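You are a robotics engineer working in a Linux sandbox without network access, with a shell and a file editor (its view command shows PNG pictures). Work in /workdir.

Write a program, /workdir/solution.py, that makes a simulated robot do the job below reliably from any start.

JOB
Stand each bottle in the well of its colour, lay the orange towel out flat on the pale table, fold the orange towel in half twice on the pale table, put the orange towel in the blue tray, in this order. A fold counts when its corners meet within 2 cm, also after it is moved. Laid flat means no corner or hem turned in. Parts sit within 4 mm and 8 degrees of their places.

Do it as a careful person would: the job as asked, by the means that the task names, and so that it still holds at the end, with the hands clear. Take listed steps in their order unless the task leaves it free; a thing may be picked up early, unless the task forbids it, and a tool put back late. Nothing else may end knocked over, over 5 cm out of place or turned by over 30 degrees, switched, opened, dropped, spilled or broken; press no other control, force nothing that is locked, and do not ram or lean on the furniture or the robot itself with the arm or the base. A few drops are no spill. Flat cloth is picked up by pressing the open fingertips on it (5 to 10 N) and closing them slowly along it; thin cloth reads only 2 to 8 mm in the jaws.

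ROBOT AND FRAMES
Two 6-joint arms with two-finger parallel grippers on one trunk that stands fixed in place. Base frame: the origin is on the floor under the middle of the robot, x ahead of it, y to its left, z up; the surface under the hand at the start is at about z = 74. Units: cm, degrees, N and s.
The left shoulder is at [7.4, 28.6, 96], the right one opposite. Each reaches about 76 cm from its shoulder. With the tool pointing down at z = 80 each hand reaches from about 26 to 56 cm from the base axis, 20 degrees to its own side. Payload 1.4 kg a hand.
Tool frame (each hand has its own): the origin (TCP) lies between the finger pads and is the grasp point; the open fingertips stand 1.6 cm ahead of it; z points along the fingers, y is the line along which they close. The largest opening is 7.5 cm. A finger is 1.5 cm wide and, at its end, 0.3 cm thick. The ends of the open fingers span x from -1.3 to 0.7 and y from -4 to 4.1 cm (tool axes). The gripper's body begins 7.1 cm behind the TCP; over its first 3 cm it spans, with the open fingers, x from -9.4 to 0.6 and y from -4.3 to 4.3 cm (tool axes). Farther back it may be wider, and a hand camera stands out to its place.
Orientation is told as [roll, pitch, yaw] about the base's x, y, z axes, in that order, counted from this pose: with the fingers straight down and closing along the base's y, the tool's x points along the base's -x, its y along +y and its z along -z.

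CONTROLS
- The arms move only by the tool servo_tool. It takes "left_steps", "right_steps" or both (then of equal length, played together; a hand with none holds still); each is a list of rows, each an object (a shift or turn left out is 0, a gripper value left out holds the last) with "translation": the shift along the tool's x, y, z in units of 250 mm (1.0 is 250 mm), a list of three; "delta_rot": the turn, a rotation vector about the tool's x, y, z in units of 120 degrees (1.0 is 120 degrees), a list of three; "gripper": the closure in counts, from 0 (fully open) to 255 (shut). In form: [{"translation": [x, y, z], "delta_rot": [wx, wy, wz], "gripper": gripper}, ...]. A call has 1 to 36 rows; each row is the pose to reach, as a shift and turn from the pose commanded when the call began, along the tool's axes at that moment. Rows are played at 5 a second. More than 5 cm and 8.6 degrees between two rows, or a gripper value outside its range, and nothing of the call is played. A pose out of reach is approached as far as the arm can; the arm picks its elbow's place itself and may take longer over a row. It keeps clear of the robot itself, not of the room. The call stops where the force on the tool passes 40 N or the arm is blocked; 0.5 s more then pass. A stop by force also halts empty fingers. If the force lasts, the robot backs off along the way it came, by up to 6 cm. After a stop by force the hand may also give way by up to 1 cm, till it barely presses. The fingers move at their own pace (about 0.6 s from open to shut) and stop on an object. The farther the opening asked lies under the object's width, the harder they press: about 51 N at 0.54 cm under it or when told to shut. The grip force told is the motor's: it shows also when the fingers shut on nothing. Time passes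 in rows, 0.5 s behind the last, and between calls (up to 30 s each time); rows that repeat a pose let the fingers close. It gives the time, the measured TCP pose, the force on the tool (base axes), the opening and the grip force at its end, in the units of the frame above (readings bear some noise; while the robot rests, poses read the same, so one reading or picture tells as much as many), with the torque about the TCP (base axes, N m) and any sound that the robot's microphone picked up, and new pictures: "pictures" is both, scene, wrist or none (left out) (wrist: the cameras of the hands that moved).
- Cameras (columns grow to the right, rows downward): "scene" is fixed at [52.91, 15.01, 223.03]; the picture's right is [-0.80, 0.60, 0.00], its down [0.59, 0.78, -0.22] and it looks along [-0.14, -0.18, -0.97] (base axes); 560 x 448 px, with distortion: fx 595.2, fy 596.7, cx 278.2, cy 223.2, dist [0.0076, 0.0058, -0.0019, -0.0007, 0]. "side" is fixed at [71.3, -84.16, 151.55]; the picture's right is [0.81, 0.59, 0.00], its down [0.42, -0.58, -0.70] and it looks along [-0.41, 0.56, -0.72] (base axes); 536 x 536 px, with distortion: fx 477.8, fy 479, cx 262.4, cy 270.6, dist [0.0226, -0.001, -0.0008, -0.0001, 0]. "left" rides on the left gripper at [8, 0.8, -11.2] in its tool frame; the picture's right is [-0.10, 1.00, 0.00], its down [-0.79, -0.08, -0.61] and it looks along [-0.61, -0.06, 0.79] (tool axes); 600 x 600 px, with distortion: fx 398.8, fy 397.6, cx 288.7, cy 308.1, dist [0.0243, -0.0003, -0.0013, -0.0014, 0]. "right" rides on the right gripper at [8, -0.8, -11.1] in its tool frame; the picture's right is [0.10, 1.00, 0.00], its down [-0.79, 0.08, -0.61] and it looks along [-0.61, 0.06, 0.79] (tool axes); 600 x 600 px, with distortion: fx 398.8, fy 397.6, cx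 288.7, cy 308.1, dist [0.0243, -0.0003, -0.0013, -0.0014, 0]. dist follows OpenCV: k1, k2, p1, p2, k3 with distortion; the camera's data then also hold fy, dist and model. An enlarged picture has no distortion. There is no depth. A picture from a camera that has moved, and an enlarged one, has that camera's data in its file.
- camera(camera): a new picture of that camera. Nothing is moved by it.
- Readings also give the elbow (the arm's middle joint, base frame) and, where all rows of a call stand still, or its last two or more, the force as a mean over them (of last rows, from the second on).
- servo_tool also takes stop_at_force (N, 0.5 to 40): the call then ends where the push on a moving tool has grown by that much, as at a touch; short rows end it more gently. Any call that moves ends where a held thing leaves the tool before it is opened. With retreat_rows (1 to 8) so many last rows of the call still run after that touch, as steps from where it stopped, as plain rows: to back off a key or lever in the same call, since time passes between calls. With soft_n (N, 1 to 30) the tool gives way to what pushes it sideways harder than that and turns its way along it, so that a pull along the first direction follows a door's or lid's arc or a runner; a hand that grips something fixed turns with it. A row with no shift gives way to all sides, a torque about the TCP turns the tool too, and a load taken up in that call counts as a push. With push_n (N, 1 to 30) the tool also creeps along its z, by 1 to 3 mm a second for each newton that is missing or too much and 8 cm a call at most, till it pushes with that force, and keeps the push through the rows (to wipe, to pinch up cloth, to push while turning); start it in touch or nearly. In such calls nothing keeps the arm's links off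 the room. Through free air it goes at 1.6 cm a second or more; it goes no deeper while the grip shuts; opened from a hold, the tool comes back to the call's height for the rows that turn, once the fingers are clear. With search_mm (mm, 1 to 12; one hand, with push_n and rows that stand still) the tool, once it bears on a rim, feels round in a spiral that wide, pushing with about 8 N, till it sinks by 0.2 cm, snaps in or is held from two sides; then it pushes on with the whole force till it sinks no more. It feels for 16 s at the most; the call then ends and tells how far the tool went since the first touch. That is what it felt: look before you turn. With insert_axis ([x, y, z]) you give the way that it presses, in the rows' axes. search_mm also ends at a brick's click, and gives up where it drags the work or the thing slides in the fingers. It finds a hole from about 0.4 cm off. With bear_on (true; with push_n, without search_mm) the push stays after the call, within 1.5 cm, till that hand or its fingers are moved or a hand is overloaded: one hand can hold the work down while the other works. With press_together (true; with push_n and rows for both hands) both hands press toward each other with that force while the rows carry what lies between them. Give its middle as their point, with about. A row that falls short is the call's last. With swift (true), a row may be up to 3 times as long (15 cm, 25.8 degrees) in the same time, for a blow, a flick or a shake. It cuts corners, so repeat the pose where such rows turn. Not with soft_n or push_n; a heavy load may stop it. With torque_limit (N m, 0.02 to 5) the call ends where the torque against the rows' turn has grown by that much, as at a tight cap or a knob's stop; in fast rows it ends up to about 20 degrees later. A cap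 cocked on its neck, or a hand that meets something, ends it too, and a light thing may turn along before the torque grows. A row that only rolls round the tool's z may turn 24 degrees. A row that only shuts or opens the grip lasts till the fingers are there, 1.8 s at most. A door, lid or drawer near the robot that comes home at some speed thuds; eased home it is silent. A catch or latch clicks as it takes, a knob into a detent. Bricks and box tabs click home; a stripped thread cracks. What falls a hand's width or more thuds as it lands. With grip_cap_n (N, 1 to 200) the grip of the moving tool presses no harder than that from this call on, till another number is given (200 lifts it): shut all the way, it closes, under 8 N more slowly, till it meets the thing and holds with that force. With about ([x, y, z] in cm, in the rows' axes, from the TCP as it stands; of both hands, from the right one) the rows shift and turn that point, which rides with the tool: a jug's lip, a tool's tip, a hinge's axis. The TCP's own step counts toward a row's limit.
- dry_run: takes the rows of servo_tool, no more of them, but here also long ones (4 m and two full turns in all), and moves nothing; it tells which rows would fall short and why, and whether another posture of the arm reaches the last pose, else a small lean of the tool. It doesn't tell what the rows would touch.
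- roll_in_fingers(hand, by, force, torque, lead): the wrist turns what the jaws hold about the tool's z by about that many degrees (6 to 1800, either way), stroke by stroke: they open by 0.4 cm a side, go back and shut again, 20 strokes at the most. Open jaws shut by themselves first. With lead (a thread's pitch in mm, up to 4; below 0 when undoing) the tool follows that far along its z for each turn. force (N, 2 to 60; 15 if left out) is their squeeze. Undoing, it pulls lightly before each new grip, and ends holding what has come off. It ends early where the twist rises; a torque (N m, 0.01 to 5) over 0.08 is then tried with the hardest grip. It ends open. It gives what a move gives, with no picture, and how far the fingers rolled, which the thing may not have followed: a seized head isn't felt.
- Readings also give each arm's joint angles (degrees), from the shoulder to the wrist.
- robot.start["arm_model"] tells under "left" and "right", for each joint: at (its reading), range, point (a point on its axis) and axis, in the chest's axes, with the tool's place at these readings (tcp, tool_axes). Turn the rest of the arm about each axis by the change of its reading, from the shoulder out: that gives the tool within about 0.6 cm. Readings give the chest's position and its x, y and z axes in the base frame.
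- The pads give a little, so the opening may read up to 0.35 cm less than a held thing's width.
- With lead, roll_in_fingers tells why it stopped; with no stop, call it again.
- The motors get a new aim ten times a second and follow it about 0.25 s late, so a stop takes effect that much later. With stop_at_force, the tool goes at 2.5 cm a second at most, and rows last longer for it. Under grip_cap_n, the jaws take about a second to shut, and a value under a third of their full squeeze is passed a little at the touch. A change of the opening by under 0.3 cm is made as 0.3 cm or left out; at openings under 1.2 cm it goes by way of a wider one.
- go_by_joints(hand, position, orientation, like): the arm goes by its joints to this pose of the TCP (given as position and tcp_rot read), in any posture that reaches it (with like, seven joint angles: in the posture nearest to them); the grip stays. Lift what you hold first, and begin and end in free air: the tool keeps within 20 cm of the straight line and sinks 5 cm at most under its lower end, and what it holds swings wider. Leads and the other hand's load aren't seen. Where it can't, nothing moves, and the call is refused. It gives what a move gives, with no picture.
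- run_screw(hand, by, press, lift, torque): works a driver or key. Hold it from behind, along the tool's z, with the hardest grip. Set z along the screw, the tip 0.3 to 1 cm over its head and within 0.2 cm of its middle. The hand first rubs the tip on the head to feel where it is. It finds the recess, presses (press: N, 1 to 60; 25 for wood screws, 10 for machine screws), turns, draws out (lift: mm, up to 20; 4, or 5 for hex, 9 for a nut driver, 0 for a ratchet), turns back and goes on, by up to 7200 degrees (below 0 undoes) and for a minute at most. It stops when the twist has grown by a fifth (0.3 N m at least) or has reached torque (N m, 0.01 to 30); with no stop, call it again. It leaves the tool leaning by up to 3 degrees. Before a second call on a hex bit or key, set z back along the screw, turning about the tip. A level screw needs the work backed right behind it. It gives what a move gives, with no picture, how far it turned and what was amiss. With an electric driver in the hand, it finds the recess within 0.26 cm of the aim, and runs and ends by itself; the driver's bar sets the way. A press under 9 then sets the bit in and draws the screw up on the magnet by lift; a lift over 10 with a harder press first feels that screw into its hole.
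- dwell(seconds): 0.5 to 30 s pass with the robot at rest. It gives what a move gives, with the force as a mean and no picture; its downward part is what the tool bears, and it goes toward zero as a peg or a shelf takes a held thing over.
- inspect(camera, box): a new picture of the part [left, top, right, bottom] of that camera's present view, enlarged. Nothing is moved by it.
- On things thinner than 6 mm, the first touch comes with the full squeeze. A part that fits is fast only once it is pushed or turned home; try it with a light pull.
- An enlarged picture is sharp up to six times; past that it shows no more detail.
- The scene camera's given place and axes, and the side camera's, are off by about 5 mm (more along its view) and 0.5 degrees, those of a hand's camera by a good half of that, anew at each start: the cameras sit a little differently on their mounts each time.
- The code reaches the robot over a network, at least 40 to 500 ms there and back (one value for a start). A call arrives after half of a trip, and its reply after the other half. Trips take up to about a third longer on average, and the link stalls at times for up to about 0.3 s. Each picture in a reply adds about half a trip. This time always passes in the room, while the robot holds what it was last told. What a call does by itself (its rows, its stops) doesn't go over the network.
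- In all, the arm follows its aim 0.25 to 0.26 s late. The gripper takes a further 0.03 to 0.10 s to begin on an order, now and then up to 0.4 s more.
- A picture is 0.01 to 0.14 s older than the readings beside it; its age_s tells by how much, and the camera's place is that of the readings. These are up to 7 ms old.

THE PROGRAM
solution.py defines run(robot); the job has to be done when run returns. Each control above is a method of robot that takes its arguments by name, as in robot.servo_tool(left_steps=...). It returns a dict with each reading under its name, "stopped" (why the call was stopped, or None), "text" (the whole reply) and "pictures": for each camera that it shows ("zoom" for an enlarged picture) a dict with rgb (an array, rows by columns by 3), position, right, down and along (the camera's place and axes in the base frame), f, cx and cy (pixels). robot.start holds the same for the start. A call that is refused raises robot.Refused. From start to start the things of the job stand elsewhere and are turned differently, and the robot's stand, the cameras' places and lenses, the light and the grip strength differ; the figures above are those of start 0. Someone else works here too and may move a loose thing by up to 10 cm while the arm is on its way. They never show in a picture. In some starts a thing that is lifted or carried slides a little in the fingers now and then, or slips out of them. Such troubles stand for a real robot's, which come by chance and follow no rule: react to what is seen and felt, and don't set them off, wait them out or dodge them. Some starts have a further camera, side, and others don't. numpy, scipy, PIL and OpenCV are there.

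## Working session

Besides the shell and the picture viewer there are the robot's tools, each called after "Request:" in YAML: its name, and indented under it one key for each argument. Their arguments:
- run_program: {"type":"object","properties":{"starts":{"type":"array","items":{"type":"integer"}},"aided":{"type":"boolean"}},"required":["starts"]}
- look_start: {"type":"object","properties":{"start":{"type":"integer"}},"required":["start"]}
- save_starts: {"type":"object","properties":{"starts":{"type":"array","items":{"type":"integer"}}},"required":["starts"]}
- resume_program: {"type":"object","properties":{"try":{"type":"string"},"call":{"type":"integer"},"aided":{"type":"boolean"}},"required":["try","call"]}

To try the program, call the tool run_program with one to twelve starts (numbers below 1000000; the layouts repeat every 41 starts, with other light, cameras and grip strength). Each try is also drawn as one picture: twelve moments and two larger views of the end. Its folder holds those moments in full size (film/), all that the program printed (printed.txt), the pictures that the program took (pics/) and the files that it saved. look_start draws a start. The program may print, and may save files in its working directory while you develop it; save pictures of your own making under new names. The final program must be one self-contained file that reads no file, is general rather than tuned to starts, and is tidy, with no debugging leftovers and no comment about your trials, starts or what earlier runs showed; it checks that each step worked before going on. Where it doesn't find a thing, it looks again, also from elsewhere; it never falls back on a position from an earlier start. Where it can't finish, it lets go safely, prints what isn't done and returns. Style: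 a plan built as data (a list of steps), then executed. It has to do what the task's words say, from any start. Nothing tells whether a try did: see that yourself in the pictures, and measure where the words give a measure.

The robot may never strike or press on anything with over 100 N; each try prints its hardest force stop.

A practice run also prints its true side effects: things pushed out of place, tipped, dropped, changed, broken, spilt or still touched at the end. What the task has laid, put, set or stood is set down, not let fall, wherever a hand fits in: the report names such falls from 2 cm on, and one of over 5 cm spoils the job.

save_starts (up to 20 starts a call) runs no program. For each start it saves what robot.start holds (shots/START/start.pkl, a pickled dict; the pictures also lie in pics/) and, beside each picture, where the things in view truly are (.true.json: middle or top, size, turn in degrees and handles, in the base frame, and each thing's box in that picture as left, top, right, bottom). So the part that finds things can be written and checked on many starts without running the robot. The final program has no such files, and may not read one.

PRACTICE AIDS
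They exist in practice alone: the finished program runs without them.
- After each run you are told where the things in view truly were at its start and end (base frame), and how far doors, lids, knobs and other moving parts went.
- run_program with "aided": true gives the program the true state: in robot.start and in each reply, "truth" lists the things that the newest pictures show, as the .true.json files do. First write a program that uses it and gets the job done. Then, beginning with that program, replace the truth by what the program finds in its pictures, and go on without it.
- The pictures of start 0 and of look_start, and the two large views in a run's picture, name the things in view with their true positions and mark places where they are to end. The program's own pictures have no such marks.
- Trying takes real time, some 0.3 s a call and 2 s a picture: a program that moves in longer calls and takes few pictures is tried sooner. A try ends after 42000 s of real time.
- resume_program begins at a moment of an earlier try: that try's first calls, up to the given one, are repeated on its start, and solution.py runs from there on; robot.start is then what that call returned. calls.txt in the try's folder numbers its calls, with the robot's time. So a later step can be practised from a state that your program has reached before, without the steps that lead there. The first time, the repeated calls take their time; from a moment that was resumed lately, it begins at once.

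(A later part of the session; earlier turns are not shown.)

```bash
cd /workdir && grep -n 'TUNE' src_bak069/p8_towel.py | head; sed -n '/^def take_layers/,/^def has_size/p' src_bak069/p8_towel.py; python3 dev/f9.py 069 v | cut -c1-170 | head -90
```

```text
443:TUNE = dict(leans=(-30, 15, 0), stretch=0.6, bite=2.0, high=12, aside=0)
565:    held, span = edge_between(*pinned.values()), norm(pinned["left"] - pinned["right"]) + TUNE["stretch"]
573:    for lean in TUNE["leans"]:
638:    pinch = Pinch(placed(spine, [TUNE["bite"], TUNE["aside"], 5.8]), bearing(spine.R[:, 0]), widths[0], 56.0)
666:        return {"right": Pose(placed(line, [ahead - 5.8, TUNE["aside"], height]), R)}, 12
681:    high = TUNE["high"]
def take_layers(rig, room, corners):
    """Pinch up both layers at the halved towel's near corners; gives the poses and the pinned points."""
    near = edge_between(*corners)
    pinches = {hand: Pinch(corner + near.R @ [4.6, inset, 2 * LAYER], bearing(near.R[:, 0]), 6.7, 6.5)
               for hand, corner, inset in zip(HANDS, corners, (-2.8, 2.5))}
    poses, pinned = take_corners(rig, room, corners, pinches, None, 1.5)
    dbg("layers", [a.opening for a in rig.arms.values()], [(pinned[h] - c) @ near.R for h, c in zip(HANDS, corners)])  #dbg
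    if min(arm.opening for arm in rig.arms.values()) < 0.42:
        raise Trouble("a layer of the towel was left behind")
    return poses, pinned


def quarter_towel(rig, room):
    """Hang the halved towel up by its near edge, lay it away upside down, and fold that edge back.

    The inner layer of a fold has length to spare. Hanging lets half of that slip to the lower edge.
    The hands turn about the line between them only, or the edge would go slack and ruck up.
    """
    sheet, obstacles = fit_sheet(room.towel), room.obstacles()
    corners, near = sheet.corners[:2], edge_between(*sheet.corners[:2])
    poses, pinned = take_layers(rig, room, corners)
    held, span = edge_between(*pinned.values()), norm(pinned["left"] - pinned["right"]) + TUNE["stretch"]

    def sweep(line, places, lean=0.0, **options):
        R = line.R @ turn("y", -lean) @ held.R.T
        carry(rig, [({hand: Pose(placed(line, [ahead, side * span / 2, height]), R @ poses[hand].R)
                      for hand, side in HANDS.items()}, 5) for ahead, height in places], obstacles, 0.05, **options)

    sweep(held, [(3, 10), (4, 20)], speed=14)
    for lean in TUNE["leans"]:
        sweep(near, [(6, 26), (-3, 27.3)], lean, speed=12, rest=4)
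        dbg_side(rig, 18)  #dbg
        sweep(near, [(-1.5, 26.2), (13, 19)], lean, speed=6)
        sweep(near, [(16.5, 14), (17.5, 10)], speed=10)
        view = rig.look(placed(near, rectangle(30, 34) + [8, 0, 0]))
        dbg("ZLAY", lean, *_true_towel())  #dbg
    free = find_free_edge(find_towel(view, partial(behind_arms, rig), 2 * LAYER), near, sheet.sides[2] + 0.3)
    dbg("free edge", local(near, free.p), bearing(free.R[:, 0]) - bearing(near.R[:, 0]))  #dbg
    dbg_side(rig, 18)  #dbg
    width = max(sheet.sides[0], sheet.sides[2] - 0.5)
    end = edge_between(*(placed(free, (pinned[hand] - corner) @ near.R + [short, side * width / 2, 0])
                         for (hand, side), corner, short in zip(HANDS.items(), corners, (0.7, 1.5))))
    sweep(end, [(8, 10), (5, 8.5), (2, 4.5)], speed=10)
    sweep(end, [(0, 0.8 + 4 * LAYER)], speed=5)
    dbg_hold(rig, True)  #dbg
    let_go(rig, dict.fromkeys(HANDS, -free.R[:, 0]), obstacles, (2.2, 3.3))
    room.packet_facing = bearing(-free.R[:, 0])
    survey_towel(rig, room, 4 * LAYER)


def has_size(room, across, ahead, ragged=2.4):
069_start1  {'leans': (15, -15, 0), 'stretch': 0.6, 'bite': 2.0, 'high': 12, 'aside': 0}
    half  a12 0.3 b12 0.7 | a34 0.8 b34(unfolded) -0.7
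          [141 276s] [ 54.6 -25.1   0.6] raw [ 0.8 -0.3  0.6] [-24.1   0.1   6.0] [-23.8   0.8   2.4]  STEP fold the towel in
          [144 282s] [ 24.1 -25.2   0.9] raw [ 0.5 -2.8  1.3] [-2.9  0.0 29.0] [-0.8  0.7 25.9] 
          [147 289s] [ 25.2 -25.3   0.3] raw [ 3.7 -2.0  0.0] [ 19.7   0.7  13.3] [ 19.1   1.2   9.6] 
          [149 294s] [ 24.1 -25.2   0.8] raw [ 0.9 -2.2  1.0] [-2.1  0.1 29.7] [-0.9  0.7 26.1] 
          [152 300s] [ 25.5 -25.8   0.3] raw [ 2.7 -1.2  0.0] [ 19.3   1.1  13.3] [ 18.7   1.6   9.5] 
          [154 305s] [ 24.0 -25.9   0.7] raw [ 1.1 -1.6  1.0] [-2.0  0.7 29.8] [-0.7  1.3 26.1] 
          [157 311s] [ 25.9 -26.0   0.3] raw [ 2.4 -1.0  0.0] [ 18.9   1.4  13.4] [ 18.3   1.9   9.7] 
          [158 311s] [ 25.9 -26.0   0.3] raw [ 2.4 -1.0  0.0] [ 18.9   1.4  13.4] [ 18.3   1.9   9.7] 
          [163 316s] [ 25.6 -26.2   0.3] raw [ 2.3 -0.9  0.0] [ 6.6  1.2  6.4] [ 5.9  1.7  2.7] 
    [169 326s] [ 1.0  2.3  0.0] [-0.2  2.4  1.6] [-1.2  2.2  1.2]  12 2.5 34 1.0 23 1.2 14 2.6 |2.4 2.2 sides [ 21.2  16.0  22.4  14.1] 
    [178 345s] [ 1.0  2.4  0.0] [-0.3  2.4  1.6] [-1.2  2.3  1.2]  12 2.6 34 0.9 23 1.3 14 2.6 |2.4 2.2 sides [ 16.2  22.1  14.2  21.3]  STEP put the towel in 
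          [184 357s] [ 24.1 -10.9   0.3] raw [ 0.0 -2.6  0.0] [ 1.2 -2.1  1.6] [ 2.0 -1.5  1.2] 
          [190 369s] [ 29.6 -47.0   0.7] raw [ 2.5 -5.9  0.0] [ 1.4 -1.4  1.2] [ 2.0 -1.3  0.7] 
          [192 372s] [ 29.1 -45.6   0.7] raw [ 0.3 -6.2  0.0] [ 1.0 -2.1  1.5] [ 1.3 -2.1  1.0] 
    [197 378s] [ 1.1  6.0  0.0] [-0.6  2.3  1.5] [-0.9  2.4  1.0]  12 6.1 34 0.3 23 4.1 14 2.5 |2.4 4.2 sides [ 16.4  19.9  14.4  20.7] 
069_start10  {'leans': (15, -15, 0), 'stretch': 0.6, 'bite': 2.0, 'high': 12, 'aside': 0}
    half  a12 1.1 b12 0.3 | a34 0.9 b34(unfolded) -0.4
          [143 274s] [ 55.2 -23.0   0.3] raw [ 0.2 -1.1  0.4] [-25.2  -0.3   3.5] [-25.1   0.3   2.7]  STEP fold the towel in
          [146 279s] [ 22.4 -24.0   0.8] raw [ 0.3 -1.4  1.0] [  0.2   0.4  27.1] [  0.5   1.0  26.3] 
          [149 286s] [ 25.6 -22.9   0.7] raw [ 2.7 -1.6 -0.4] [17.7 -0.3 10.3] [ 17.8   0.3   9.4] 
          [151 290s] [ 22.9 -24.5   0.9] raw [ 0.3 -1.2  1.0] [-0.1  0.7 27.1] [  0.1   1.3  26.3] 
          [154 297s] [ 25.0 -23.1   0.6] raw [ 2.6 -1.1 -0.3] [18.2 -0.1 10.3] [ 18.3   0.5   9.4] 
          [156 302s] [ 22.6 -24.3   0.9] raw [ 0.4 -1.2  1.0] [  0.1   0.7  27.1] [  0.4   1.3  26.2] 
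          [159 308s] [ 25.6 -22.8   0.6] raw [ 2.6 -1.3 -0.3] [17.8 -0.3 10.4] [ 17.8   0.3   9.4] 
          [160 308s] [ 25.6 -22.8   0.6] raw [ 2.6 -1.3 -0.3] [17.8 -0.3 10.4] [ 17.8   0.3   9.4] 
          [165 313s] [ 25.6 -22.8   0.6] raw [ 2.6 -1.3 -0.3] [ 5.1  0.4  3.5] [ 5.2  1.0  2.5] 
    [171 324s] [ 1.2  2.6 -0.4] [-0.0  1.8  1.1] [-1.1  2.0  0.8]  12 2.9 34 1.1 23 1.5 14 2.3 |1.8 2.5 sides [ 20.8  15.8  22.6  14.5] 
    [180 340s] [ 1.2  2.8 -0.4] [-0.4  1.8  1.2] [-1.3  1.8  0.8]  12 3.0 34 0.9 23 1.9 14 2.2 |1.8 2.7 sides [ 15.9  22.4  14.5  20.8]  STEP put the towel in 
          [186 351s] [ 23.8 -10.5   0.7] raw [ 0.5 -3.0 -0.4] [ 1.4 -1.4  1.1] [ 2.1 -0.8  0.8] 
          [190 362s] [ 30.7 -49.0   1.1] raw [ 3.3 -8.0 -0.4] [ 1.2 -0.2  0.2] [ 1.8 -0.9  0.2] 
          [192 365s] [ 30.5 -48.3   1.2] raw [ 0.6 -7.9 -0.5] [ 1.2 -0.7  0.5] [ 1.5 -1.4  0.2] 
    [197 372s] [ 1.0  7.6 -0.5] [-1.0  0.9  0.5] [-1.2  1.6  0.1]  12 7.7 34 0.7 23 7.0 14 2.0 |1.4 6.5 sides [ 16.2  20.6  12.4  22.8] 
069_start11  {'leans': (0, -15, 15), 'stretch': 0.6, 'bite': 2.0, 'high': 12, 'aside': 0}
    half  a12 0.8 b12 0.3 | a34 0.6 b34(unfolded) -0.4
          [143 262s] [ 55.7 -25.7   0.4] raw [ 0.2 -0.6  0.6] [-24.3   1.2   6.1] [-23.9   1.8   2.7]  STEP fold the towel in
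          [146 267s] [ 22.8 -22.8   0.7] raw [ 0.6 -0.6  1.0] [-0.1 -1.9 29.5] [ 1.1 -1.3 26.2] 
          [149 274s] [ 25.8 -22.3   0.3] raw [ 4.0 -1.4  0.0] [18.6 -2.4 12.7] [18.9 -1.9  9.2] 
          [151 278s] [ 23.8 -23.0   0.7] raw [ 0.4 -0.4  1.0] [-0.9 -1.4 29.6] [ 0.4 -0.8 26.3] 
          [154 284s] [ 25.9 -23.0   0.3] raw [ 2.7 -0.2  0.0] [18.2 -1.6 12.7] [18.5 -1.1  9.2] 
          [156 288s] [ 23.8 -23.2   0.7] raw [ 0.3 -0.3  0.8] [-0.6 -1.1 29.4] [ 0.6 -0.6 26.1] 
          [159 295s] [ 25.9 -22.9   0.3] raw [ 2.9 -0.7  0.0] [18.3 -1.7 13.0] [18.7 -1.2  9.5] 
          [160 295s] [ 25.9 -22.9   0.3] raw [ 2.9 -0.7  0.0] [18.3 -1.7 13.0] [18.7 -1.2  9.5] 
          [165 299s] [ 26.1 -23.0   0.3] raw [ 2.9 -0.6  0.0] [ 4.8  1.4  6.2] [ 5.2  1.9  2.6] 
    [171 309s] [ 0.5  3.1  0.0] [-1.8  0.9  3.0] [-3.3  1.5  1.0]  12 3.1 34 1.6 23 3.1 14 3.6 |2.0 4.1 sides [ 22.8  15.8  22.2  13.5] 
    [180 327s] [ 0.5  3.2  0.0] [-1.9  0.9  3.2] [-3.1  1.4  1.1]  12 3.2 34 1.3 23 3.3 14 3.4 |2.1 4.0 sides [ 15.8  22.0  13.1  22.9]  STEP put the towel in 
          [186 337s] [ 23.7 -11.6   0.3] raw [ 0.8 -3.1  0.0] [ 1.9 -0.5  3.3] [ 3.0 -0.4  1.2] 
          [190 348s] [ 37.1 -42.4   0.7] raw [ 0.1 -7.7  0.0] [ 0.9 -1.5  1.0] [ 1.5 -1.6  0.6] 
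          [192 350s] [ 37.8 -42.8   0.7] raw [-1.0 -7.5  0.0] [ 0.8 -1.8  1.2] [ 1.3 -1.8  0.7] 
    [197 368s] [ 1.4  7.4  0.0] [-0.7  1.9  1.2] [-1.2  1.9  0.7]  12 7.6 34 0.5 23 5.9 14 2.2 |2.0 6.1 sides [ 18.6  21.0  13.1  22.4] 
069_start12  {'leans': (0,), 'stretch': 0.6, 'bite': 2.0, 'high': 12, 'aside': 0}
    half  a12 0.4 b12 0.2 | a34 0.8 b34(unfolded) -0.5
          [163 321s] [ 56.2 -25.7   0.4] raw [ 0.3 -0.4  0.6] [-26.5   4.8   0.9] [-29.1   3.2  -0.1]  STEP fold the towel in
    eased a12 0.4 b12 0.2 | a34 1.1 b34(unfolded) -0.1   moved [-0.1  0.5  0.0] [-0.1  0.5  0.0] [-0.1  0.4  0.1] [ 0.3  0.7  0.0]
    half  a12 0.4 b12 0.2 | a34 1.1 b34(unfolded) -0.1
          [179 349s] [ 55.7 -25.7   0.4] raw [ 0.2 -0.4  0.6] [-24.1   2.2   3.4] [-24.0   3.4   2.7]  STEP fold the towel in
          [182 355s] [ 25.6 -23.5   1.0] raw [ 0.6 -1.7  0.9] [-1.8  1.0 26.4] [-1.6  2.2 25.7] 
          [185 362s] [ 26.8 -23.2   0.3] raw [ 1.8 -1.5  0.0] [17.3 -0.5  9.7] [ 17.6   0.7   9.0] 
          [186 362s] [ 26.8 -23.2   0.3] raw [ 1.8 -1.5  0.0] [17.3 -0.5  9.7] [ 17.6   0.7   9.0] 
          [191 367s] [ 26.9 -23.3   0.3] raw [ 1.9 -1.5  0.0] [ 5.9  0.6  3.2] [ 5.7  1.8  2.4] 
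    [197 379s] [ 1.3  1.9  0.0] [-0.7  1.9  1.6] [-2.0  2.2  1.2]  12 2.3 34 1.4 23 2.0 14 3.0 |2.0 3.3 sides [ 20.7  15.3  22.6  14.5] 
    [206 396s] [ 1.4  2.0  0.0] [-0.8  1.7  1.6] [-2.0  2.0  1.2]  12 2.4 34 1.2 23 2.2 14 2.8 |1.9 3.4 sides [ 15.8  22.6  14.9  20.8]  STEP put the towel in 
          [212 408s] [ 25.5 -10.6   0.3] raw [-0.4 -2.4  0.0] [ 1.5 -1.3  1.6] [ 2.7 -0.9  1.2] 
          [216 419s] [ 25.9 -38.2   0.7] raw [-0.8 -2.8  0.0] [ 0.7 -2.8  1.4] [ 1.6 -1.9  1.4] 
          [218 422s] [ 26.1 -37.0   0.7] raw [-1.4 -2.1  0.0] [ 0.7 -3.1  1.5] [ 1.4 -2.5  1.3] 
    [222 430s] [ 0.9  2.3  0.0] [-1.4  2.8  1.5] [-1.9  2.1  1.3]  12 2.4 34 0.9 23 2.3 14 2.9 |3.1 2.8 sides [ 16.5  21.5  15.1  20.9] 
069_start13  {'leans': (15, -15, 0), 'stretch': 0.6, 'bite': 2.0, 'high': 12, 'aside': 0}
    half  a12 0.4 b12 0.2 | a34 0.1 b34(unfolded) -0.3
          [140 252s] [ 56.4 -22.1   0.6] raw [ 0.2 -0.4  0.6] [-24.5  -1.2   3.6] [-24.5  -1.0   2.6]  STEP fold the towel in
          [143 258s] [ 24.1 -25.4   1.4] raw [ 0.7 -1.6  1.8] [-0.9  2.3 26.4] [-0.4  2.5 25.5] 
          [146 264s] [ 26.8 -25.0   0.3] raw [ 3.1 -1.4  0.0] [ 17.8   2.7  10.6] [ 18.2   2.9   9.4] 
          [148 268s] [ 23.7 -25.5   1.4] raw [ 2.3 -1.5  1.5] [  0.4   2.5  26.9] [  0.4   2.6  25.5] 
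          [151 274s] [ 26.7 -25.4   0.3] raw [ 2.9 -1.1  0.0] [ 17.4   3.2  10.2] [ 17.7   3.4   8.9] 
          [153 278s] [ 24.3 -25.6   1.3] raw [ 1.3 -1.6  1.7] [-0.8  2.6 26.8] [-0.5  2.8 25.4] 
          [156 284s] [ 26.6 -25.2   0.3] raw [ 2.7 -1.0  0.0] [ 17.6   3.0  10.3] [ 17.9   3.2   9.0] 
          [157 284s] [ 26.6 -25.2   0.3] raw [ 2.7 -1.0  0.0] [ 17.6   3.0  10.3] [ 17.9   3.2   9.0] 
          [162 289s] [ 26.1 -25.3   0.3] raw [ 2.6 -1.1  0.0] [ 6.1  0.1  3.5] [ 6.4  0.4  2.1] 
    [168 299s] [ 1.2  2.7  0.0] [ 0.3  3.2  1.5] [ 0.1  3.9  1.2]  12 2.9 34 0.8 23 1.0 14 3.9 |3.2 1.6 sides [ 20.8  17.1  22.4  14.1] 
069_start2  {'leans': (15, -15, 0), 'stretch': 0.6, 'bite': 2.0, 'high': 12, 'aside': 0}
    half  a12 0.3 b12 0.4 | a34 -0.5 b34(unfolded) -0.4
          [154 263s] [ 56.9 -25.7   0.5] raw [ 0.3 -0.3  0.6] [-24.4   0.2   3.8] [-24.4  -0.3   2.9]  STEP fold the towel in
          [157 269s] [ 24.3 -26.6   1.1] raw [ 0.2 -1.4  1.5] [-0.3  1.5 26.6] [  0.1   1.0  25.8] 
          [160 275s] [ 27.3 -26.0   0.3] raw [ 3.6 -1.7  0.0] [ 18.3   0.7  11.0] [ 17.8   0.3   9.7] 
          [162 279s] [ 25.1 -26.4   0.7] raw [ 0.5 -1.7  1.1] [-0.9  1.1 26.9] [-0.6  0.7 25.6] 
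          [165 285s] [ 27.0 -27.0   0.3] raw [ 2.8 -1.0  0.0] [ 18.7   1.9  10.8] [ 18.1   1.5   9.3] 
          [167 290s] [ 24.6 -26.8   0.7] raw [ 0.2 -1.5  1.3] [-0.4  1.5 27.1] [-0.1  1.2 25.5] 
          [170 296s] [ 27.0 -26.4   0.3] raw [ 2.6 -1.1  0.0] [ 18.6   1.3  10.8] [ 18.0   0.9   9.0] 
          [171 296s] [ 27.0 -26.4   0.3] raw [ 2.6 -1.1  0.0] [ 18.7   1.3  10.8] [ 18.0   0.9   9.0] 
          [176 300s] [ 26.4 -26.6   0.3] raw [ 2.6 -1.0  0.0] [ 6.8  1.0  4.0] [ 6.2  0.6  2.2] 
```

```bash
cd /workdir && for d in runs/069*; do echo "$d"; grep -E 'ZLAY' -B40 $d/log.txt | grep -E 'ZLAY|carry' | awk '/carry/{c[++n]=$0} /ZLAY/{print substr(c[n-4],1,150); print substr($0,1,140)}' | sed -E 's/array//g; s/ +/ /g' ; done | head -70; python3 dev/f9.py 069 v | cut -c1-110 | sed -n '91,175p'
```

```text
runs/069_start1
[142 279s] carry [('l', ([ 23.38, -7.12, 101.3 ]), ([0., 0., 0.])), ('r', ([ 23.78, -22.7 , 101.3 ]), ([ 0., -15., -0.]))] 1.
[147 289s] ZLAY 15 TRUE [ 44.3 -24.1 83.9 25.2 -25.3 74.3 28.9 -27.3 74.3 44.9 -24.6 87.6] top 87.6 open 0.35 gaps03,12,01,23 [ 0.78 
[147 289s] carry [('l', ([ 23.38, -7.12, 101.3 ]), ([ 0., -15., 0.])), ('r', ([ 23.78, -22.7 , 101.3 ]), ([ 1., -30., 0.]
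[152 300s] ZLAY -15 TRUE [ 44.2 -24.2 83.8 25.5 -25.8 74.3 28.2 -27. 74.3 44.8 -24.7 87.6] top 87.6 open 0.35 gaps03,12,01,23 [ 0.78
[152 300s] carry [('l', ([ 23.38, -7.12, 101.3 ]), ([ 0., -15., -0.])), ('r', ([ 23.78, -22.7 , 101.3 ]), ([ 0., -15., -0.]
[157 311s] ZLAY 0 TRUE [ 44.2 -24.1 84. 25.9 -26. 74.3 28.3 -27. 74.3 44.8 -24.6 87.7] top 87.7 open 0.34 gaps03,12,01,23 [ 0.78 
runs/069_start10
[144 276s] carry [('l', ([ 22.71, -4.71, 101.3 ]), ([0., 0., 0.])), ('r', ([ 23.36, -20.86, 101.3 ]), ([0., 0., 0.]))] 0.57
[149 286s] ZLAY 15 TRUE [ 43.4 -22.6 84.1 25.6 -22.9 74.7 28.3 -24.5 74.3 43.3 -23.2 85. ] top 87.1 open 0.34 gaps03,12,01,23 [ 0.61 
[149 286s] carry [('l', ([ 22.71, -4.71, 101.3 ]), ([ 1., -15., 0.])), ('r', ([ 23.36, -20.86, 101.3 ]), ([ 1., -30., -0.]
[154 297s] ZLAY -15 TRUE [ 43.3 -22.6 84. 25. -23.1 74.6 27.6 -24.2 74.3 43.2 -23.2 84.9] top 87.0 open 0.36 gaps03,12,01,23 [ 0.61
[154 297s] carry [('l', ([ 22.71, -4.71, 101.3 ]), ([0., 0., 0.])), ('r', ([ 23.36, -20.86, 101.3 ]), ([ 1., -15., -0.]))] 1.
[159 308s] ZLAY 0 TRUE [ 43.4 -22.5 84. 25.6 -22.8 74.6 28.2 -24.1 74.3 43.4 -23.1 85. ] top 87.0 open 0.34 gaps03,12,01,23 [ 0.6 
runs/069_start11
[144 264s] carry [('l', ([ 23.82, -6.45, 101.3 ]), ([0., 0., 0.])), ('r', ([ 24.12, -22.44, 101.3 ]), ([ 0., -15., -0.]))] 1.
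[149 274s] ZLAY 0 TRUE [ 44.7 -24.2 83.5 25.8 -22.3 74.3 29.8 -23.7 74.3 44.4 -24.7 87. ] top 87.0 open 0.33 gaps03,12,01,23 [ 0.58 
[149 274s] carry [('l', ([ 23.82, -6.45, 101.3 ]), ([ 0., -15., -0.])), ('r', ([ 24.12, -22.44, 101.3 ]), ([ 1., -30., -0.]
[154 284s] ZLAY -15 TRUE [ 44.4 -24.1 83.5 25.9 -23. 74.3 28.6 -23.2 74.3 44.1 -24.6 87. ] top 87.0 open 0.32 gaps03,12,01,23 [ 0.58
[154 284s] carry [('l', ([ 23.82, -6.45, 101.3 ]), ([0., 0., 0.])), ('r', ([ 24.12, -22.44, 101.3 ]), ([0., 0., 0.]))] 0.72
[159 295s] ZLAY 15 TRUE [ 44.6 -24.1 83.8 25.9 -22.9 74.3 28.8 -23.6 74.3 44.2 -24.6 87.3] top 87.3 open 0.33 gaps03,12,01,23 [ 0.64 
runs/069_start12
[180 352s] carry [('l', ([ 24.34, -4.86, 101.3 ]), ([ 1., 15., 0.])), ('r', ([ 23.66, -20.18, 101.3 ]), ([ -1., -15., -0.]))]
[185 362s] ZLAY 0 TRUE [ 44.4 -22.5 83.3 26.8 -23.2 74.3 28.6 -24.7 74.3 44.1 -23.7 84. ] top 85.8 open 0.34 gaps03,12,01,23 [ 1.24 
runs/069_start13
[141 255s] carry [('l', ([ 23.13, -6.03, 101.3 ]), ([-1., 15., 0.])), ('r', ([ 23.9 , -19.74, 101.3 ]), ([ 1., -15., -0.]))]
[146 264s] ZLAY 15 TRUE [ 45. -22.1 83.7 26.8 -25. 74.3 29.9 -26.4 74.3 44.6 -22.3 84.9] top 86.4 open 0.34 gaps03,12,01,23 [ 0.45 
[146 264s] carry [('l', ([ 23.13, -6.03, 101.3 ]), ([-1., 15., -0.])), ('r', ([ 23.9 , -19.74, 101.3 ]), ([ 1., -15., -0.]))]
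[151 274s] ZLAY -15 TRUE [ 44.4 -22. 83.2 26.7 -25.4 74.3 29.6 -26.5 74.3 44.1 -22.2 84.5] top 86.0 open 0.35 gaps03,12,01,23 [ 0.36
[151 274s] carry [('l', ([ 23.13, -6.03, 101.3 ]), ([-1., 15., -0.])), ('r', ([ 23.9 , -19.74, 101.3 ]), ([ 1., -15., 0.]))]
[156 284s] ZLAY 0 TRUE [ 44.5 -22. 83.3 26.6 -25.2 74.3 29.3 -26.2 74.3 44.2 -22.2 84.6] top 86.1 open 0.35 gaps03,12,01,23 [ 0.36 
runs/069_start2
[155 266s] carry [('l', ([ 25.2 , -9.06, 101.3 ]), ([ 1., 15., -0.])), ('r', ([ 24.66, -23.55, 101.3 ]), ([ -1., -15., -0.]))]
[160 275s] ZLAY 15 TRUE [ 45.1 -25.7 84. 27.3 -26. 74.3 30.9 -27.7 74.3 45.6 -25.3 85.3] top 86.9 open 0.35 gaps03,12,01,23 [ 0.64 
[160 275s] carry [('l', ([ 25.2 , -9.06, 101.3 ]), ([0., 0., 0.])), ('r', ([ 24.66, -23.55, 101.3 ]), ([ -1., -30., -0.]))] 1.
[165 285s] ZLAY -15 TRUE [ 45.1 -25.5 83.6 27. -27. 74.3 29.8 -28. 74.3 45.7 -25.1 85.1] top 86.6 open 0.34 gaps03,12,01,23 [ 0.72
[165 285s] carry [('l', ([ 25.2 , -9.06, 101.3 ]), ([ 1., 15., 0.])), ('r', ([ 24.66, -23.55, 101.3 ]), ([ -1., -15., -0.]))]
[170 296s] ZLAY 0 TRUE [ 45. -25.5 83.3 27. -26.4 74.3 29.6 -27.5 74.3 45.6 -25.1 85.1] top 86.6 open 0.34 gaps03,12,01,23 [ 0.72 
runs/069_start3
[185 364s] carry [('l', ([ 24.57, -8.54, 101.3 ]), ([0., 0., 0.])), ('r', ([ 24.13, -23.35, 101.3 ]), ([ -0., -15., 0.]))] 1.
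[190 374s] ZLAY 0 TRUE [ 42.4 -28.5 85.2 26.9 -25.6 74.3 24.1 -24.9 74.3 42.8 -26.8 83.4] top 86.5 open 0.33 gaps03,12,01,23 [ 1.75 
[190 374s] carry [('l', ([ 24.57, -8.54, 101.3 ]), ([ -0., -15., -0.])), ('r', ([ 24.13, -23.35, 101.3 ]), ([ -1., -30., 0.]
[195 385s] ZLAY -15 TRUE [ 42.2 -28.4 85.2 26.5 -25.9 74.3 23.7 -24.9 74.3 42.6 -26.7 83.3] top 86.5 open 0.34 gaps03,12,01,23 [ 1.75
[195 385s] carry [('l', ([ 24.57, -8.54, 101.3 ]), ([0., 0., 0.])), ('r', ([ 24.13, -23.35, 101.3 ]), ([ -0., -15., 0.]))] 0.
[200 395s] ZLAY 15 TRUE [ 42.4 -28.2 85.4 28. -26.4 74.3 24.1 -24.6 74.3 42.7 -26.5 83.3] top 86.8 open 0.34 gaps03,12,01,23 [ 1.73 
runs/069_start4
[189 358s] carry [('l', ([ 23.51, -5.25, 101.3 ]), ([0., 0., 0.])), ('r', ([ 23.69, -20.1 , 101.3 ]), ([ 0., -15., 0.]))] 0.
[194 367s] ZLAY 0 TRUE [ 44.4 -23.4 84.6 28.9 -24.3 74.3 26.6 -23.4 74.3 44.6 -22.7 83.5] top 85.9 open 0.35 gaps03,12,01,23 [ 0.73 
runs/069_start5
[208 439s] carry [('l', ([ 23.38, -12.08, 101.3 ]), ([-1., 15., -0.])), ('r', ([ 24.75, -26.5 , 101.3 ]), ([ 1., -15., -0.]))]
[213 449s] ZLAY 0 TRUE [ 44. -26.6 85.8 32.4 -31.6 74.3 27.4 -29.8 74.3 44.6 -25.4 83.8] top 86.2 open 0.34 gaps03,12,01,23 [ 1.34 
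runs/069_start6
[153 274s] carry [('l', ([ 25.39, 0.08, 101.3 ]), ([ -1., -15., -0.])), ('r', ([ 24.71, -15.15, 101.3 ]), ([ 1., 15., 0.]))]
[158 283s] ZLAY 0 TRUE [ 45.9 -18.5 83.8 27.1 -18.2 74.3 29.8 -19.4 74.3 46.1 -18.9 85. ] top 86.2 open 0.34 gaps03,12,01,23 [ 0.45 
[158 283s] carry [('l', ([ 25.39, 0.08, 101.3 ]), ([ -1., -15., -0.])), ('r', ([ 24.71, -15.15, 101.3 ]), ([0., 0., 0.]))] 2.
[163 293s] ZLAY -15 TRUE [ 45.8 -18.3 83.8 27.8 -18.8 74.6 29.9 -19.9 74.3 46.1 -18.7 85. ] top 86.3 open 0.34 gaps03,12,01,23 [ 0.5 
[163 293s] carry [('l', ([ 25.39, 0.08, 101.3 ]), ([ -1., -15., -0.])), ('r', ([ 24.71, -15.15, 101.3 ]), ([ 1., 15., -0.]))]
[168 304s] ZLAY 15 TRUE [ 45.8 -18.3 83.6 27.7 -18.3 74.6 29.9 -19.1 74.3 46.1 -18.7 84.9] top 86.2 open 0.34 gaps03,12,01,23 [ 0.5 
runs/069_start7
[143 285s] carry [('l', ([ 22.98, -5.67, 101.3 ]), ([ 1., -15., -0.])), ('r', ([ 23.57, -21.48, 101.3 ]), ([ 1., -15., -0.]
[148 294s] ZLAY 0 TRUE [ 43. -22. 83.7 24.4 -21.7 74.3 27.7 -23.1 74.3 42.6 -22.6 84.6] top 86.5 open 0.33 gaps03,12,01,23 [ 0.72 
runs/069_start9
[175 359s] carry [('l', ([ 23.81, -10.81, 101.3 ]), ([ 0., -15., -0.])), ('r', ([ 24.05, -26.14, 101.3 ]), ([ 0., -30., -0.]
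[180 370s] ZLAY 0 TRUE [ 45. -29. 84.8 30.1 -30.9 74.5 26.3 -28.9 74.3 44.8 -27.6 83.5] top 86.3 open 0.34 gaps03,12,01,23 [ 1.41 
[180 370s] carry [('l', ([ 23.81, -10.81, 101.3 ]), ([ 0., -30., -0.])), ('r', ([ 24.05, -26.14, 101.3 ]), ([ 0., -30., 0.]
[185 381s] ZLAY -15 TRUE [ 44.9 -29.1 84.8 29.6 -30.4 74.5 25.1 -28.2 74.3 44.7 -27.7 83.4] top 86.2 open 0.36 gaps03,12,01,23 [ 1.41
[185 381s] carry [('l', ([ 23.81, -10.81, 101.3 ]), ([0., 0., 0.])), ('r', ([ 24.05, -26.14, 101.3 ]), ([ 0., -15., -0.]))] 1.
[190 393s] ZLAY 15 TRUE [ 45. -29. 84.9 30.5 -30.9 74.5 25.1 -28.7 74.3 44.8 -27.7 83.6] top 86.4 open 0.34 gaps03,12,01,23 [ 1.32 
    [182 309s] [ 0.9  2.7  0.0] [-0.4  2.7  1.7] [-0.9  2.4  1.2]  12 2.8 34 0.6 23 1.3 14 2.6 |2.7 1.8 sides 
069_start3  {'leans': (0, -15, 15), 'stretch': 0.6, 'bite': 2.0, 'high': 12, 'aside': 0}
    half  a12 -1.4 b12 0.5 | a34 1.3 b34(unfolded) -0.6
          [184 362s] [ 53.6 -30.4   0.3] raw [ 0.5  1.4  1.3] [-24.5   2.9   4.0] [-24.0   4.6   2.6]  STEP fo
          [187 367s] [ 21.9 -25.9   0.4] raw [ 1.4 -0.3  0.9] [-0.1 -0.9 28.0] [  0.7   0.8  26.4] 
          [190 374s] [ 24.1 -24.9   0.3] raw [ 2.8 -0.7  0.0] [18.3 -3.6 10.9] [18.7 -1.9  9.1] 
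          [192 378s] [ 22.6 -25.4   0.3] raw [ 1.1 -0.4  0.7] [-0.6 -1.2 27.7] [  0.2   0.5  26.0] 
          [195 385s] [ 23.7 -24.9   0.3] raw [ 2.8 -1.0  0.0] [18.5 -3.5 10.9] [18.9 -1.8  9.0] 
          [197 389s] [ 22.7 -25.3   0.3] raw [ 1.1 -0.8  1.4] [-0.9 -1.2 27.8] [  0.3   0.5  26.3] 
          [200 395s] [ 24.1 -24.6   0.3] raw [ 3.9 -1.8  0.0] [18.3 -3.6 11.1] [18.6 -1.9  9.0] 
          [201 395s] [ 24.1 -24.6   0.3] raw [ 3.9 -1.8  0.0] [18.3 -3.6 11.1] [18.6 -1.9  9.0] 
          [206 400s] [ 23.5 -24.4   0.3] raw [ 3.9 -1.9  0.0] [ 5.5 -0.2  4.3] [ 5.5  1.5  2.2] 
    [212 410s] [ 1.1  4.2  0.0] [-1.2  1.6  1.3] [-2.9  1.6  0.8]  12 4.3 34 1.7 23 3.5 14 3.3 |2.0 4.8 sides 
069_start4  {'leans': (0,), 'stretch': 0.6, 'bite': 2.0, 'high': 12, 'aside': 0}
    half  a12 0.5 b12 -0.3 | a34 0.8 b34(unfolded) 0.0
          [188 355s] [ 56.0 -22.8   0.9] raw [-0.2 -0.4  1.0] [-24.8  -0.7   3.0] [-24.8   0.0   1.9]  STEP fo
          [191 361s] [ 24.1 -23.4   0.7] raw [ 1.8 -0.3  1.1] [-0.3  0.0 27.1] [  0.0   0.7  25.9] 
          [194 367s] [ 26.6 -23.4   0.3] raw [ 2.3 -0.9  0.0] [ 17.8   0.0  10.3] [ 18.0   0.7   9.2] 
          [195 367s] [ 26.6 -23.4   0.3] raw [ 2.3 -0.9  0.0] [ 17.8   0.0  10.3] [ 18.0   0.7   9.2] 
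          [200 371s] [ 26.6 -23.5   0.3] raw [ 2.3 -0.8  0.0] [ 5.2 -0.1  3.7] [ 5.3  0.6  2.5] 
    [206 381s] [ 0.8  2.3  0.0] [ 0.3  2.5  1.7] [-0.4  2.1  1.3]  12 2.4 34 0.8 23 0.5 14 2.1 |2.5 1.2 sides 
    [215 398s] [ 0.9  2.4  0.0] [ 0.0  2.5  1.7] [-0.5  2.1  1.3]  12 2.5 34 0.7 23 0.9 14 2.2 |2.5 1.4 sides 
          [221 410s] [24.6 -9.7  0.3] raw [ 0.4 -2.5  0.0] [ 1.2 -2.2  1.7] [ 1.4 -1.6  1.2] 
          [225 420s] [ 28.4 -44.9   0.7] raw [ 1.3 -6.7  0.0] [ 0.4 -3.1  1.0] [ 0.4 -2.6  0.4] 
          [227 423s] [ 28.0 -42.9   0.7] raw [-1.8 -6.4  0.0] [-0.6 -3.0  1.4] [-0.6 -2.6  0.7] 
    [232 430s] [ 1.5  6.4  0.0] [ 0.5  3.0  1.4] [ 0.5  2.6  0.7]  12 6.6 34 0.4 23 3.5 14 2.7 |3.1 3.9 sides 
069_start5  {'leans': (0,), 'stretch': 0.6, 'bite': 2.0, 'high': 12, 'aside': 0}
    half  a12 0.1 b12 -0.7 | a34 1.3 b34(unfolded) -0.3
          [207 435s] [ 56.5 -27.2   0.3] raw [-0.7 -0.1  1.5] [-24.7  -1.1   5.2] [-24.5   0.2   3.2]  STEP fo
          [210 442s] [ 23.4 -31.4   1.0] raw [ 2.9  1.2  2.4] [  0.5   2.9  28.0] [  1.1   4.1  26.0] 
          [213 449s] [ 27.4 -29.8   0.3] raw [ 5.0 -1.8  0.0] [ 16.6   3.2  11.5] [ 17.2   4.4   9.5] 
          [214 449s] [ 27.4 -29.8   0.3] raw [ 5.0 -1.8  0.0] [ 16.6   3.2  11.5] [ 17.2   4.4   9.5] 
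          [219 454s] [ 26.2 -30.0   0.3] raw [ 5.0 -2.0  0.0] [ 5.8  0.3  4.8] [ 6.4  1.5  2.8] 
    [225 466s] [ 2.4  4.7  0.0] [ 0.8  2.7  2.0] [-0.2  3.7  1.1]  12 5.3 34 1.4 23 2.6 14 3.7 |2.8 2.9 sides 
069_start6  {'leans': (0, -15, 15), 'stretch': 0.6, 'bite': 2.0, 'high': 12, 'aside': 0}
    half  a12 0.8 b12 0.1 | a34 0.4 b34(unfolded) -0.3
          [152 271s] [ 57.6 -19.1   0.3] raw [ 0.2 -0.7  0.6] [-24.6   0.9   3.9] [-24.5   1.4   2.8]  STEP fo
          [155 277s] [ 24.2 -18.6   1.1] raw [ 0.3 -1.2  0.9] [  1.3   0.6  27.3] [  1.0   1.1  26.1] 
          [158 283s] [ 27.1 -18.2   0.3] raw [ 2.7 -1.2  0.0] [19.0 -0.7 10.7] [18.8 -0.3  9.5] 
          [160 287s] [ 24.2 -18.9   0.9] raw [ 0.2 -1.2  1.0] [  1.5   1.0  27.4] [  1.2   1.4  26.1] 
          [163 293s] [ 27.8 -18.8   0.6] raw [ 2.1 -1.1 -0.3] [ 18.3   0.1  10.4] [ 18.0   0.5   9.2] 
          [165 298s] [ 24.4 -18.8   0.9] raw [ 0.2 -1.1  1.0] [  0.9   0.8  27.3] [  0.9   1.2  26.1] 
          [168 304s] [ 27.7 -18.3   0.6] raw [ 2.2 -0.8 -0.3] [18.4 -0.4 10.3] [ 18.1   0.0   9.0] 
          [169 304s] [ 27.7 -18.3   0.6] raw [ 2.2 -0.8 -0.3] [18.4 -0.4 10.3] [ 18.1   0.0   9.0] 
          [174 308s] [ 27.4 -18.6   0.6] raw [ 2.2 -0.7 -0.3] [ 5.9  0.3  3.1] [ 6.3  0.7  1.8] 
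    [180 317s] [ 0.7  2.1 -0.2] [-0.3  3.9  2.7] [-0.6  5.1  0.9]  12 2.2 34 1.2 23 2.0 14 5.1 |3.9 3.2 sides 
    [189 333s] [ 0.7  2.2 -0.2] [-0.6  3.9  2.8] [-0.7  5.0  0.9]  12 2.3 34 1.1 23 2.1 14 5.1 |4.0 3.1 sides 
          [197 345s] [25.5 -3.6  0.5] raw [ 0.3 -2.3 -0.2] [ 2.2 -3.6  2.9] [ 2.8 -4.3  0.9] 
          [201 355s] [ 36.7 -33.1   1.0] raw [-0.1 -2.5 -0.3] [ 0.5 -3.7  1.5] [ 0.5 -3.8  0.9] 
          [203 358s] [ 37.2 -31.9   0.8] raw [-1.0 -2.4 -0.1] [-0.6 -4.2  1.7] [-0.6 -3.9  1.1] 
    [208 363s] [ 0.5  2.5 -0.1] [-0.3  4.2  1.7] [-0.1  3.9  1.1]  12 2.5 34 0.4 23 1.9 14 3.9 |4.2 1.5 sides 
069_start7  {'leans': (0,), 'stretch': 0.6, 'bite': 2.0, 'high': 12, 'aside': 0}
    half  a12 0.5 b12 0.2 | a34 0.5 b34(unfolded) -0.4
          [142 282s] [ 54.7 -22.6   0.4] raw [ 0.3 -0.4  0.6] [-24.7  -0.4   3.6] [-24.6   0.2   2.6]  STEP fo
          [145 288s] [ 23.2 -22.9   0.7] raw [ 0.2 -1.3  1.0] [-0.9 -0.3 27.2] [-0.5  0.2 26.3] 
          [148 294s] [ 24.4 -21.7   0.3] raw [ 3.3 -1.4  0.0] [18.2 -0.9 10.3] [18.6 -0.3  9.4] 
          [149 294s] [ 24.4 -21.7   0.3] raw [ 3.3 -1.4  0.0] [18.2 -0.9 10.3] [18.6 -0.3  9.4] 
          [154 299s] [ 24.3 -21.7   0.3] raw [ 3.3 -1.4  0.0] [ 5.8  0.7  3.8] [ 5.9  1.2  2.7] 
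    [160 311s] [ 1.1  3.4  0.0] [-0.6  2.1  1.6] [-1.6  2.1  1.1]  12 3.6 34 1.0 23 2.2 14 2.6 |2.1 3.0 sides 
    [169 328s] [ 0.9  3.5  0.0] [-0.8  2.0  1.6] [-1.7  1.8  1.1]  12 3.6 34 0.9 23 2.3 14 2.5 |2.1 3.1 sides 
          [176 341s] [23.3 -8.1  0.3] raw [ 0.2 -3.6  0.0] [ 1.3 -1.6  1.6] [ 2.2 -1.2  1.1] 
          [180 351s] [ 27.0 -40.8   0.7] raw [-0.3 -6.8  0.0] [ 1.2 -1.1  1.0] [ 1.7 -1.6  0.6] 
          [182 354s] [ 27.3 -40.0   0.7] raw [-1.8 -6.3  0.0] [ 1.0 -1.8  1.2] [ 1.3 -2.1  0.7] 
    [187 370s] [ 1.5  6.4  0.0] [-1.2  1.7  1.2] [-1.4  2.0  0.7]  12 6.6 34 0.4 23 5.4 14 2.5 |2.1 5.2 sides 
069_start9  {'leans': (0, -15, 15), 'stretch': 0.6, 'bite': 2.0, 'high': 12, 'aside': 0}
    half  a12 0.9 b12 -0.3 | a34 0.8 b34(unfolded) 0.4
          [174 356s] [ 56.2 -29.0   0.6] raw [-0.5 -0.7  0.5] [-24.6  -0.1   3.5] [-24.5   1.3   2.3]  STEP fo
          [177 363s] [ 27.7 -28.9   0.7] raw [ 0.8 -2.1  2.2] [-4.4  0.0 27.0] [-3.8  1.4 25.9] 
          [180 370s] [ 26.3 -28.9   0.3] raw [ 3.8 -2.0  0.2] [18.7 -0.1 10.5] [ 18.5   1.3   9.2] 
          [182 374s] [ 22.7 -29.5   0.7] raw [ 3.3 -1.5  1.6] [  0.7   0.6  27.2] [  1.1   2.0  26.0] 
          [185 381s] [ 25.1 -28.2   0.3] raw [ 4.5 -2.2  0.2] [19.8 -0.9 10.5] [ 19.6   0.5   9.1] 
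          [187 386s] [ 22.5 -29.4   0.7] raw [ 3.6 -1.4  1.7] [  0.7   0.6  27.1] [  1.5   1.9  25.9] 
          [190 393s] [ 25.1 -28.7   0.3] raw [ 5.4 -2.2  0.2] [19.9 -0.3 10.6] [ 19.7   1.0   9.3] 
          [191 393s] [ 25.1 -28.7   0.3] raw [ 5.4 -2.2  0.2] [19.9 -0.3 10.6] [ 19.7   1.0   9.2] 
          [196 398s] [ 24.4 -28.5   0.3] raw [ 5.2 -2.4  0.2] [ 7.0  0.4  3.8] [ 6.9  1.7  2.4] 
    [202 410s] [ 2.0  5.5  0.2] [-1.0  2.0  1.4] [-1.8  2.6  1.0]  12 5.9 34 1.0 23 4.6 14 3.2 |2.2 4.8 sides 
```

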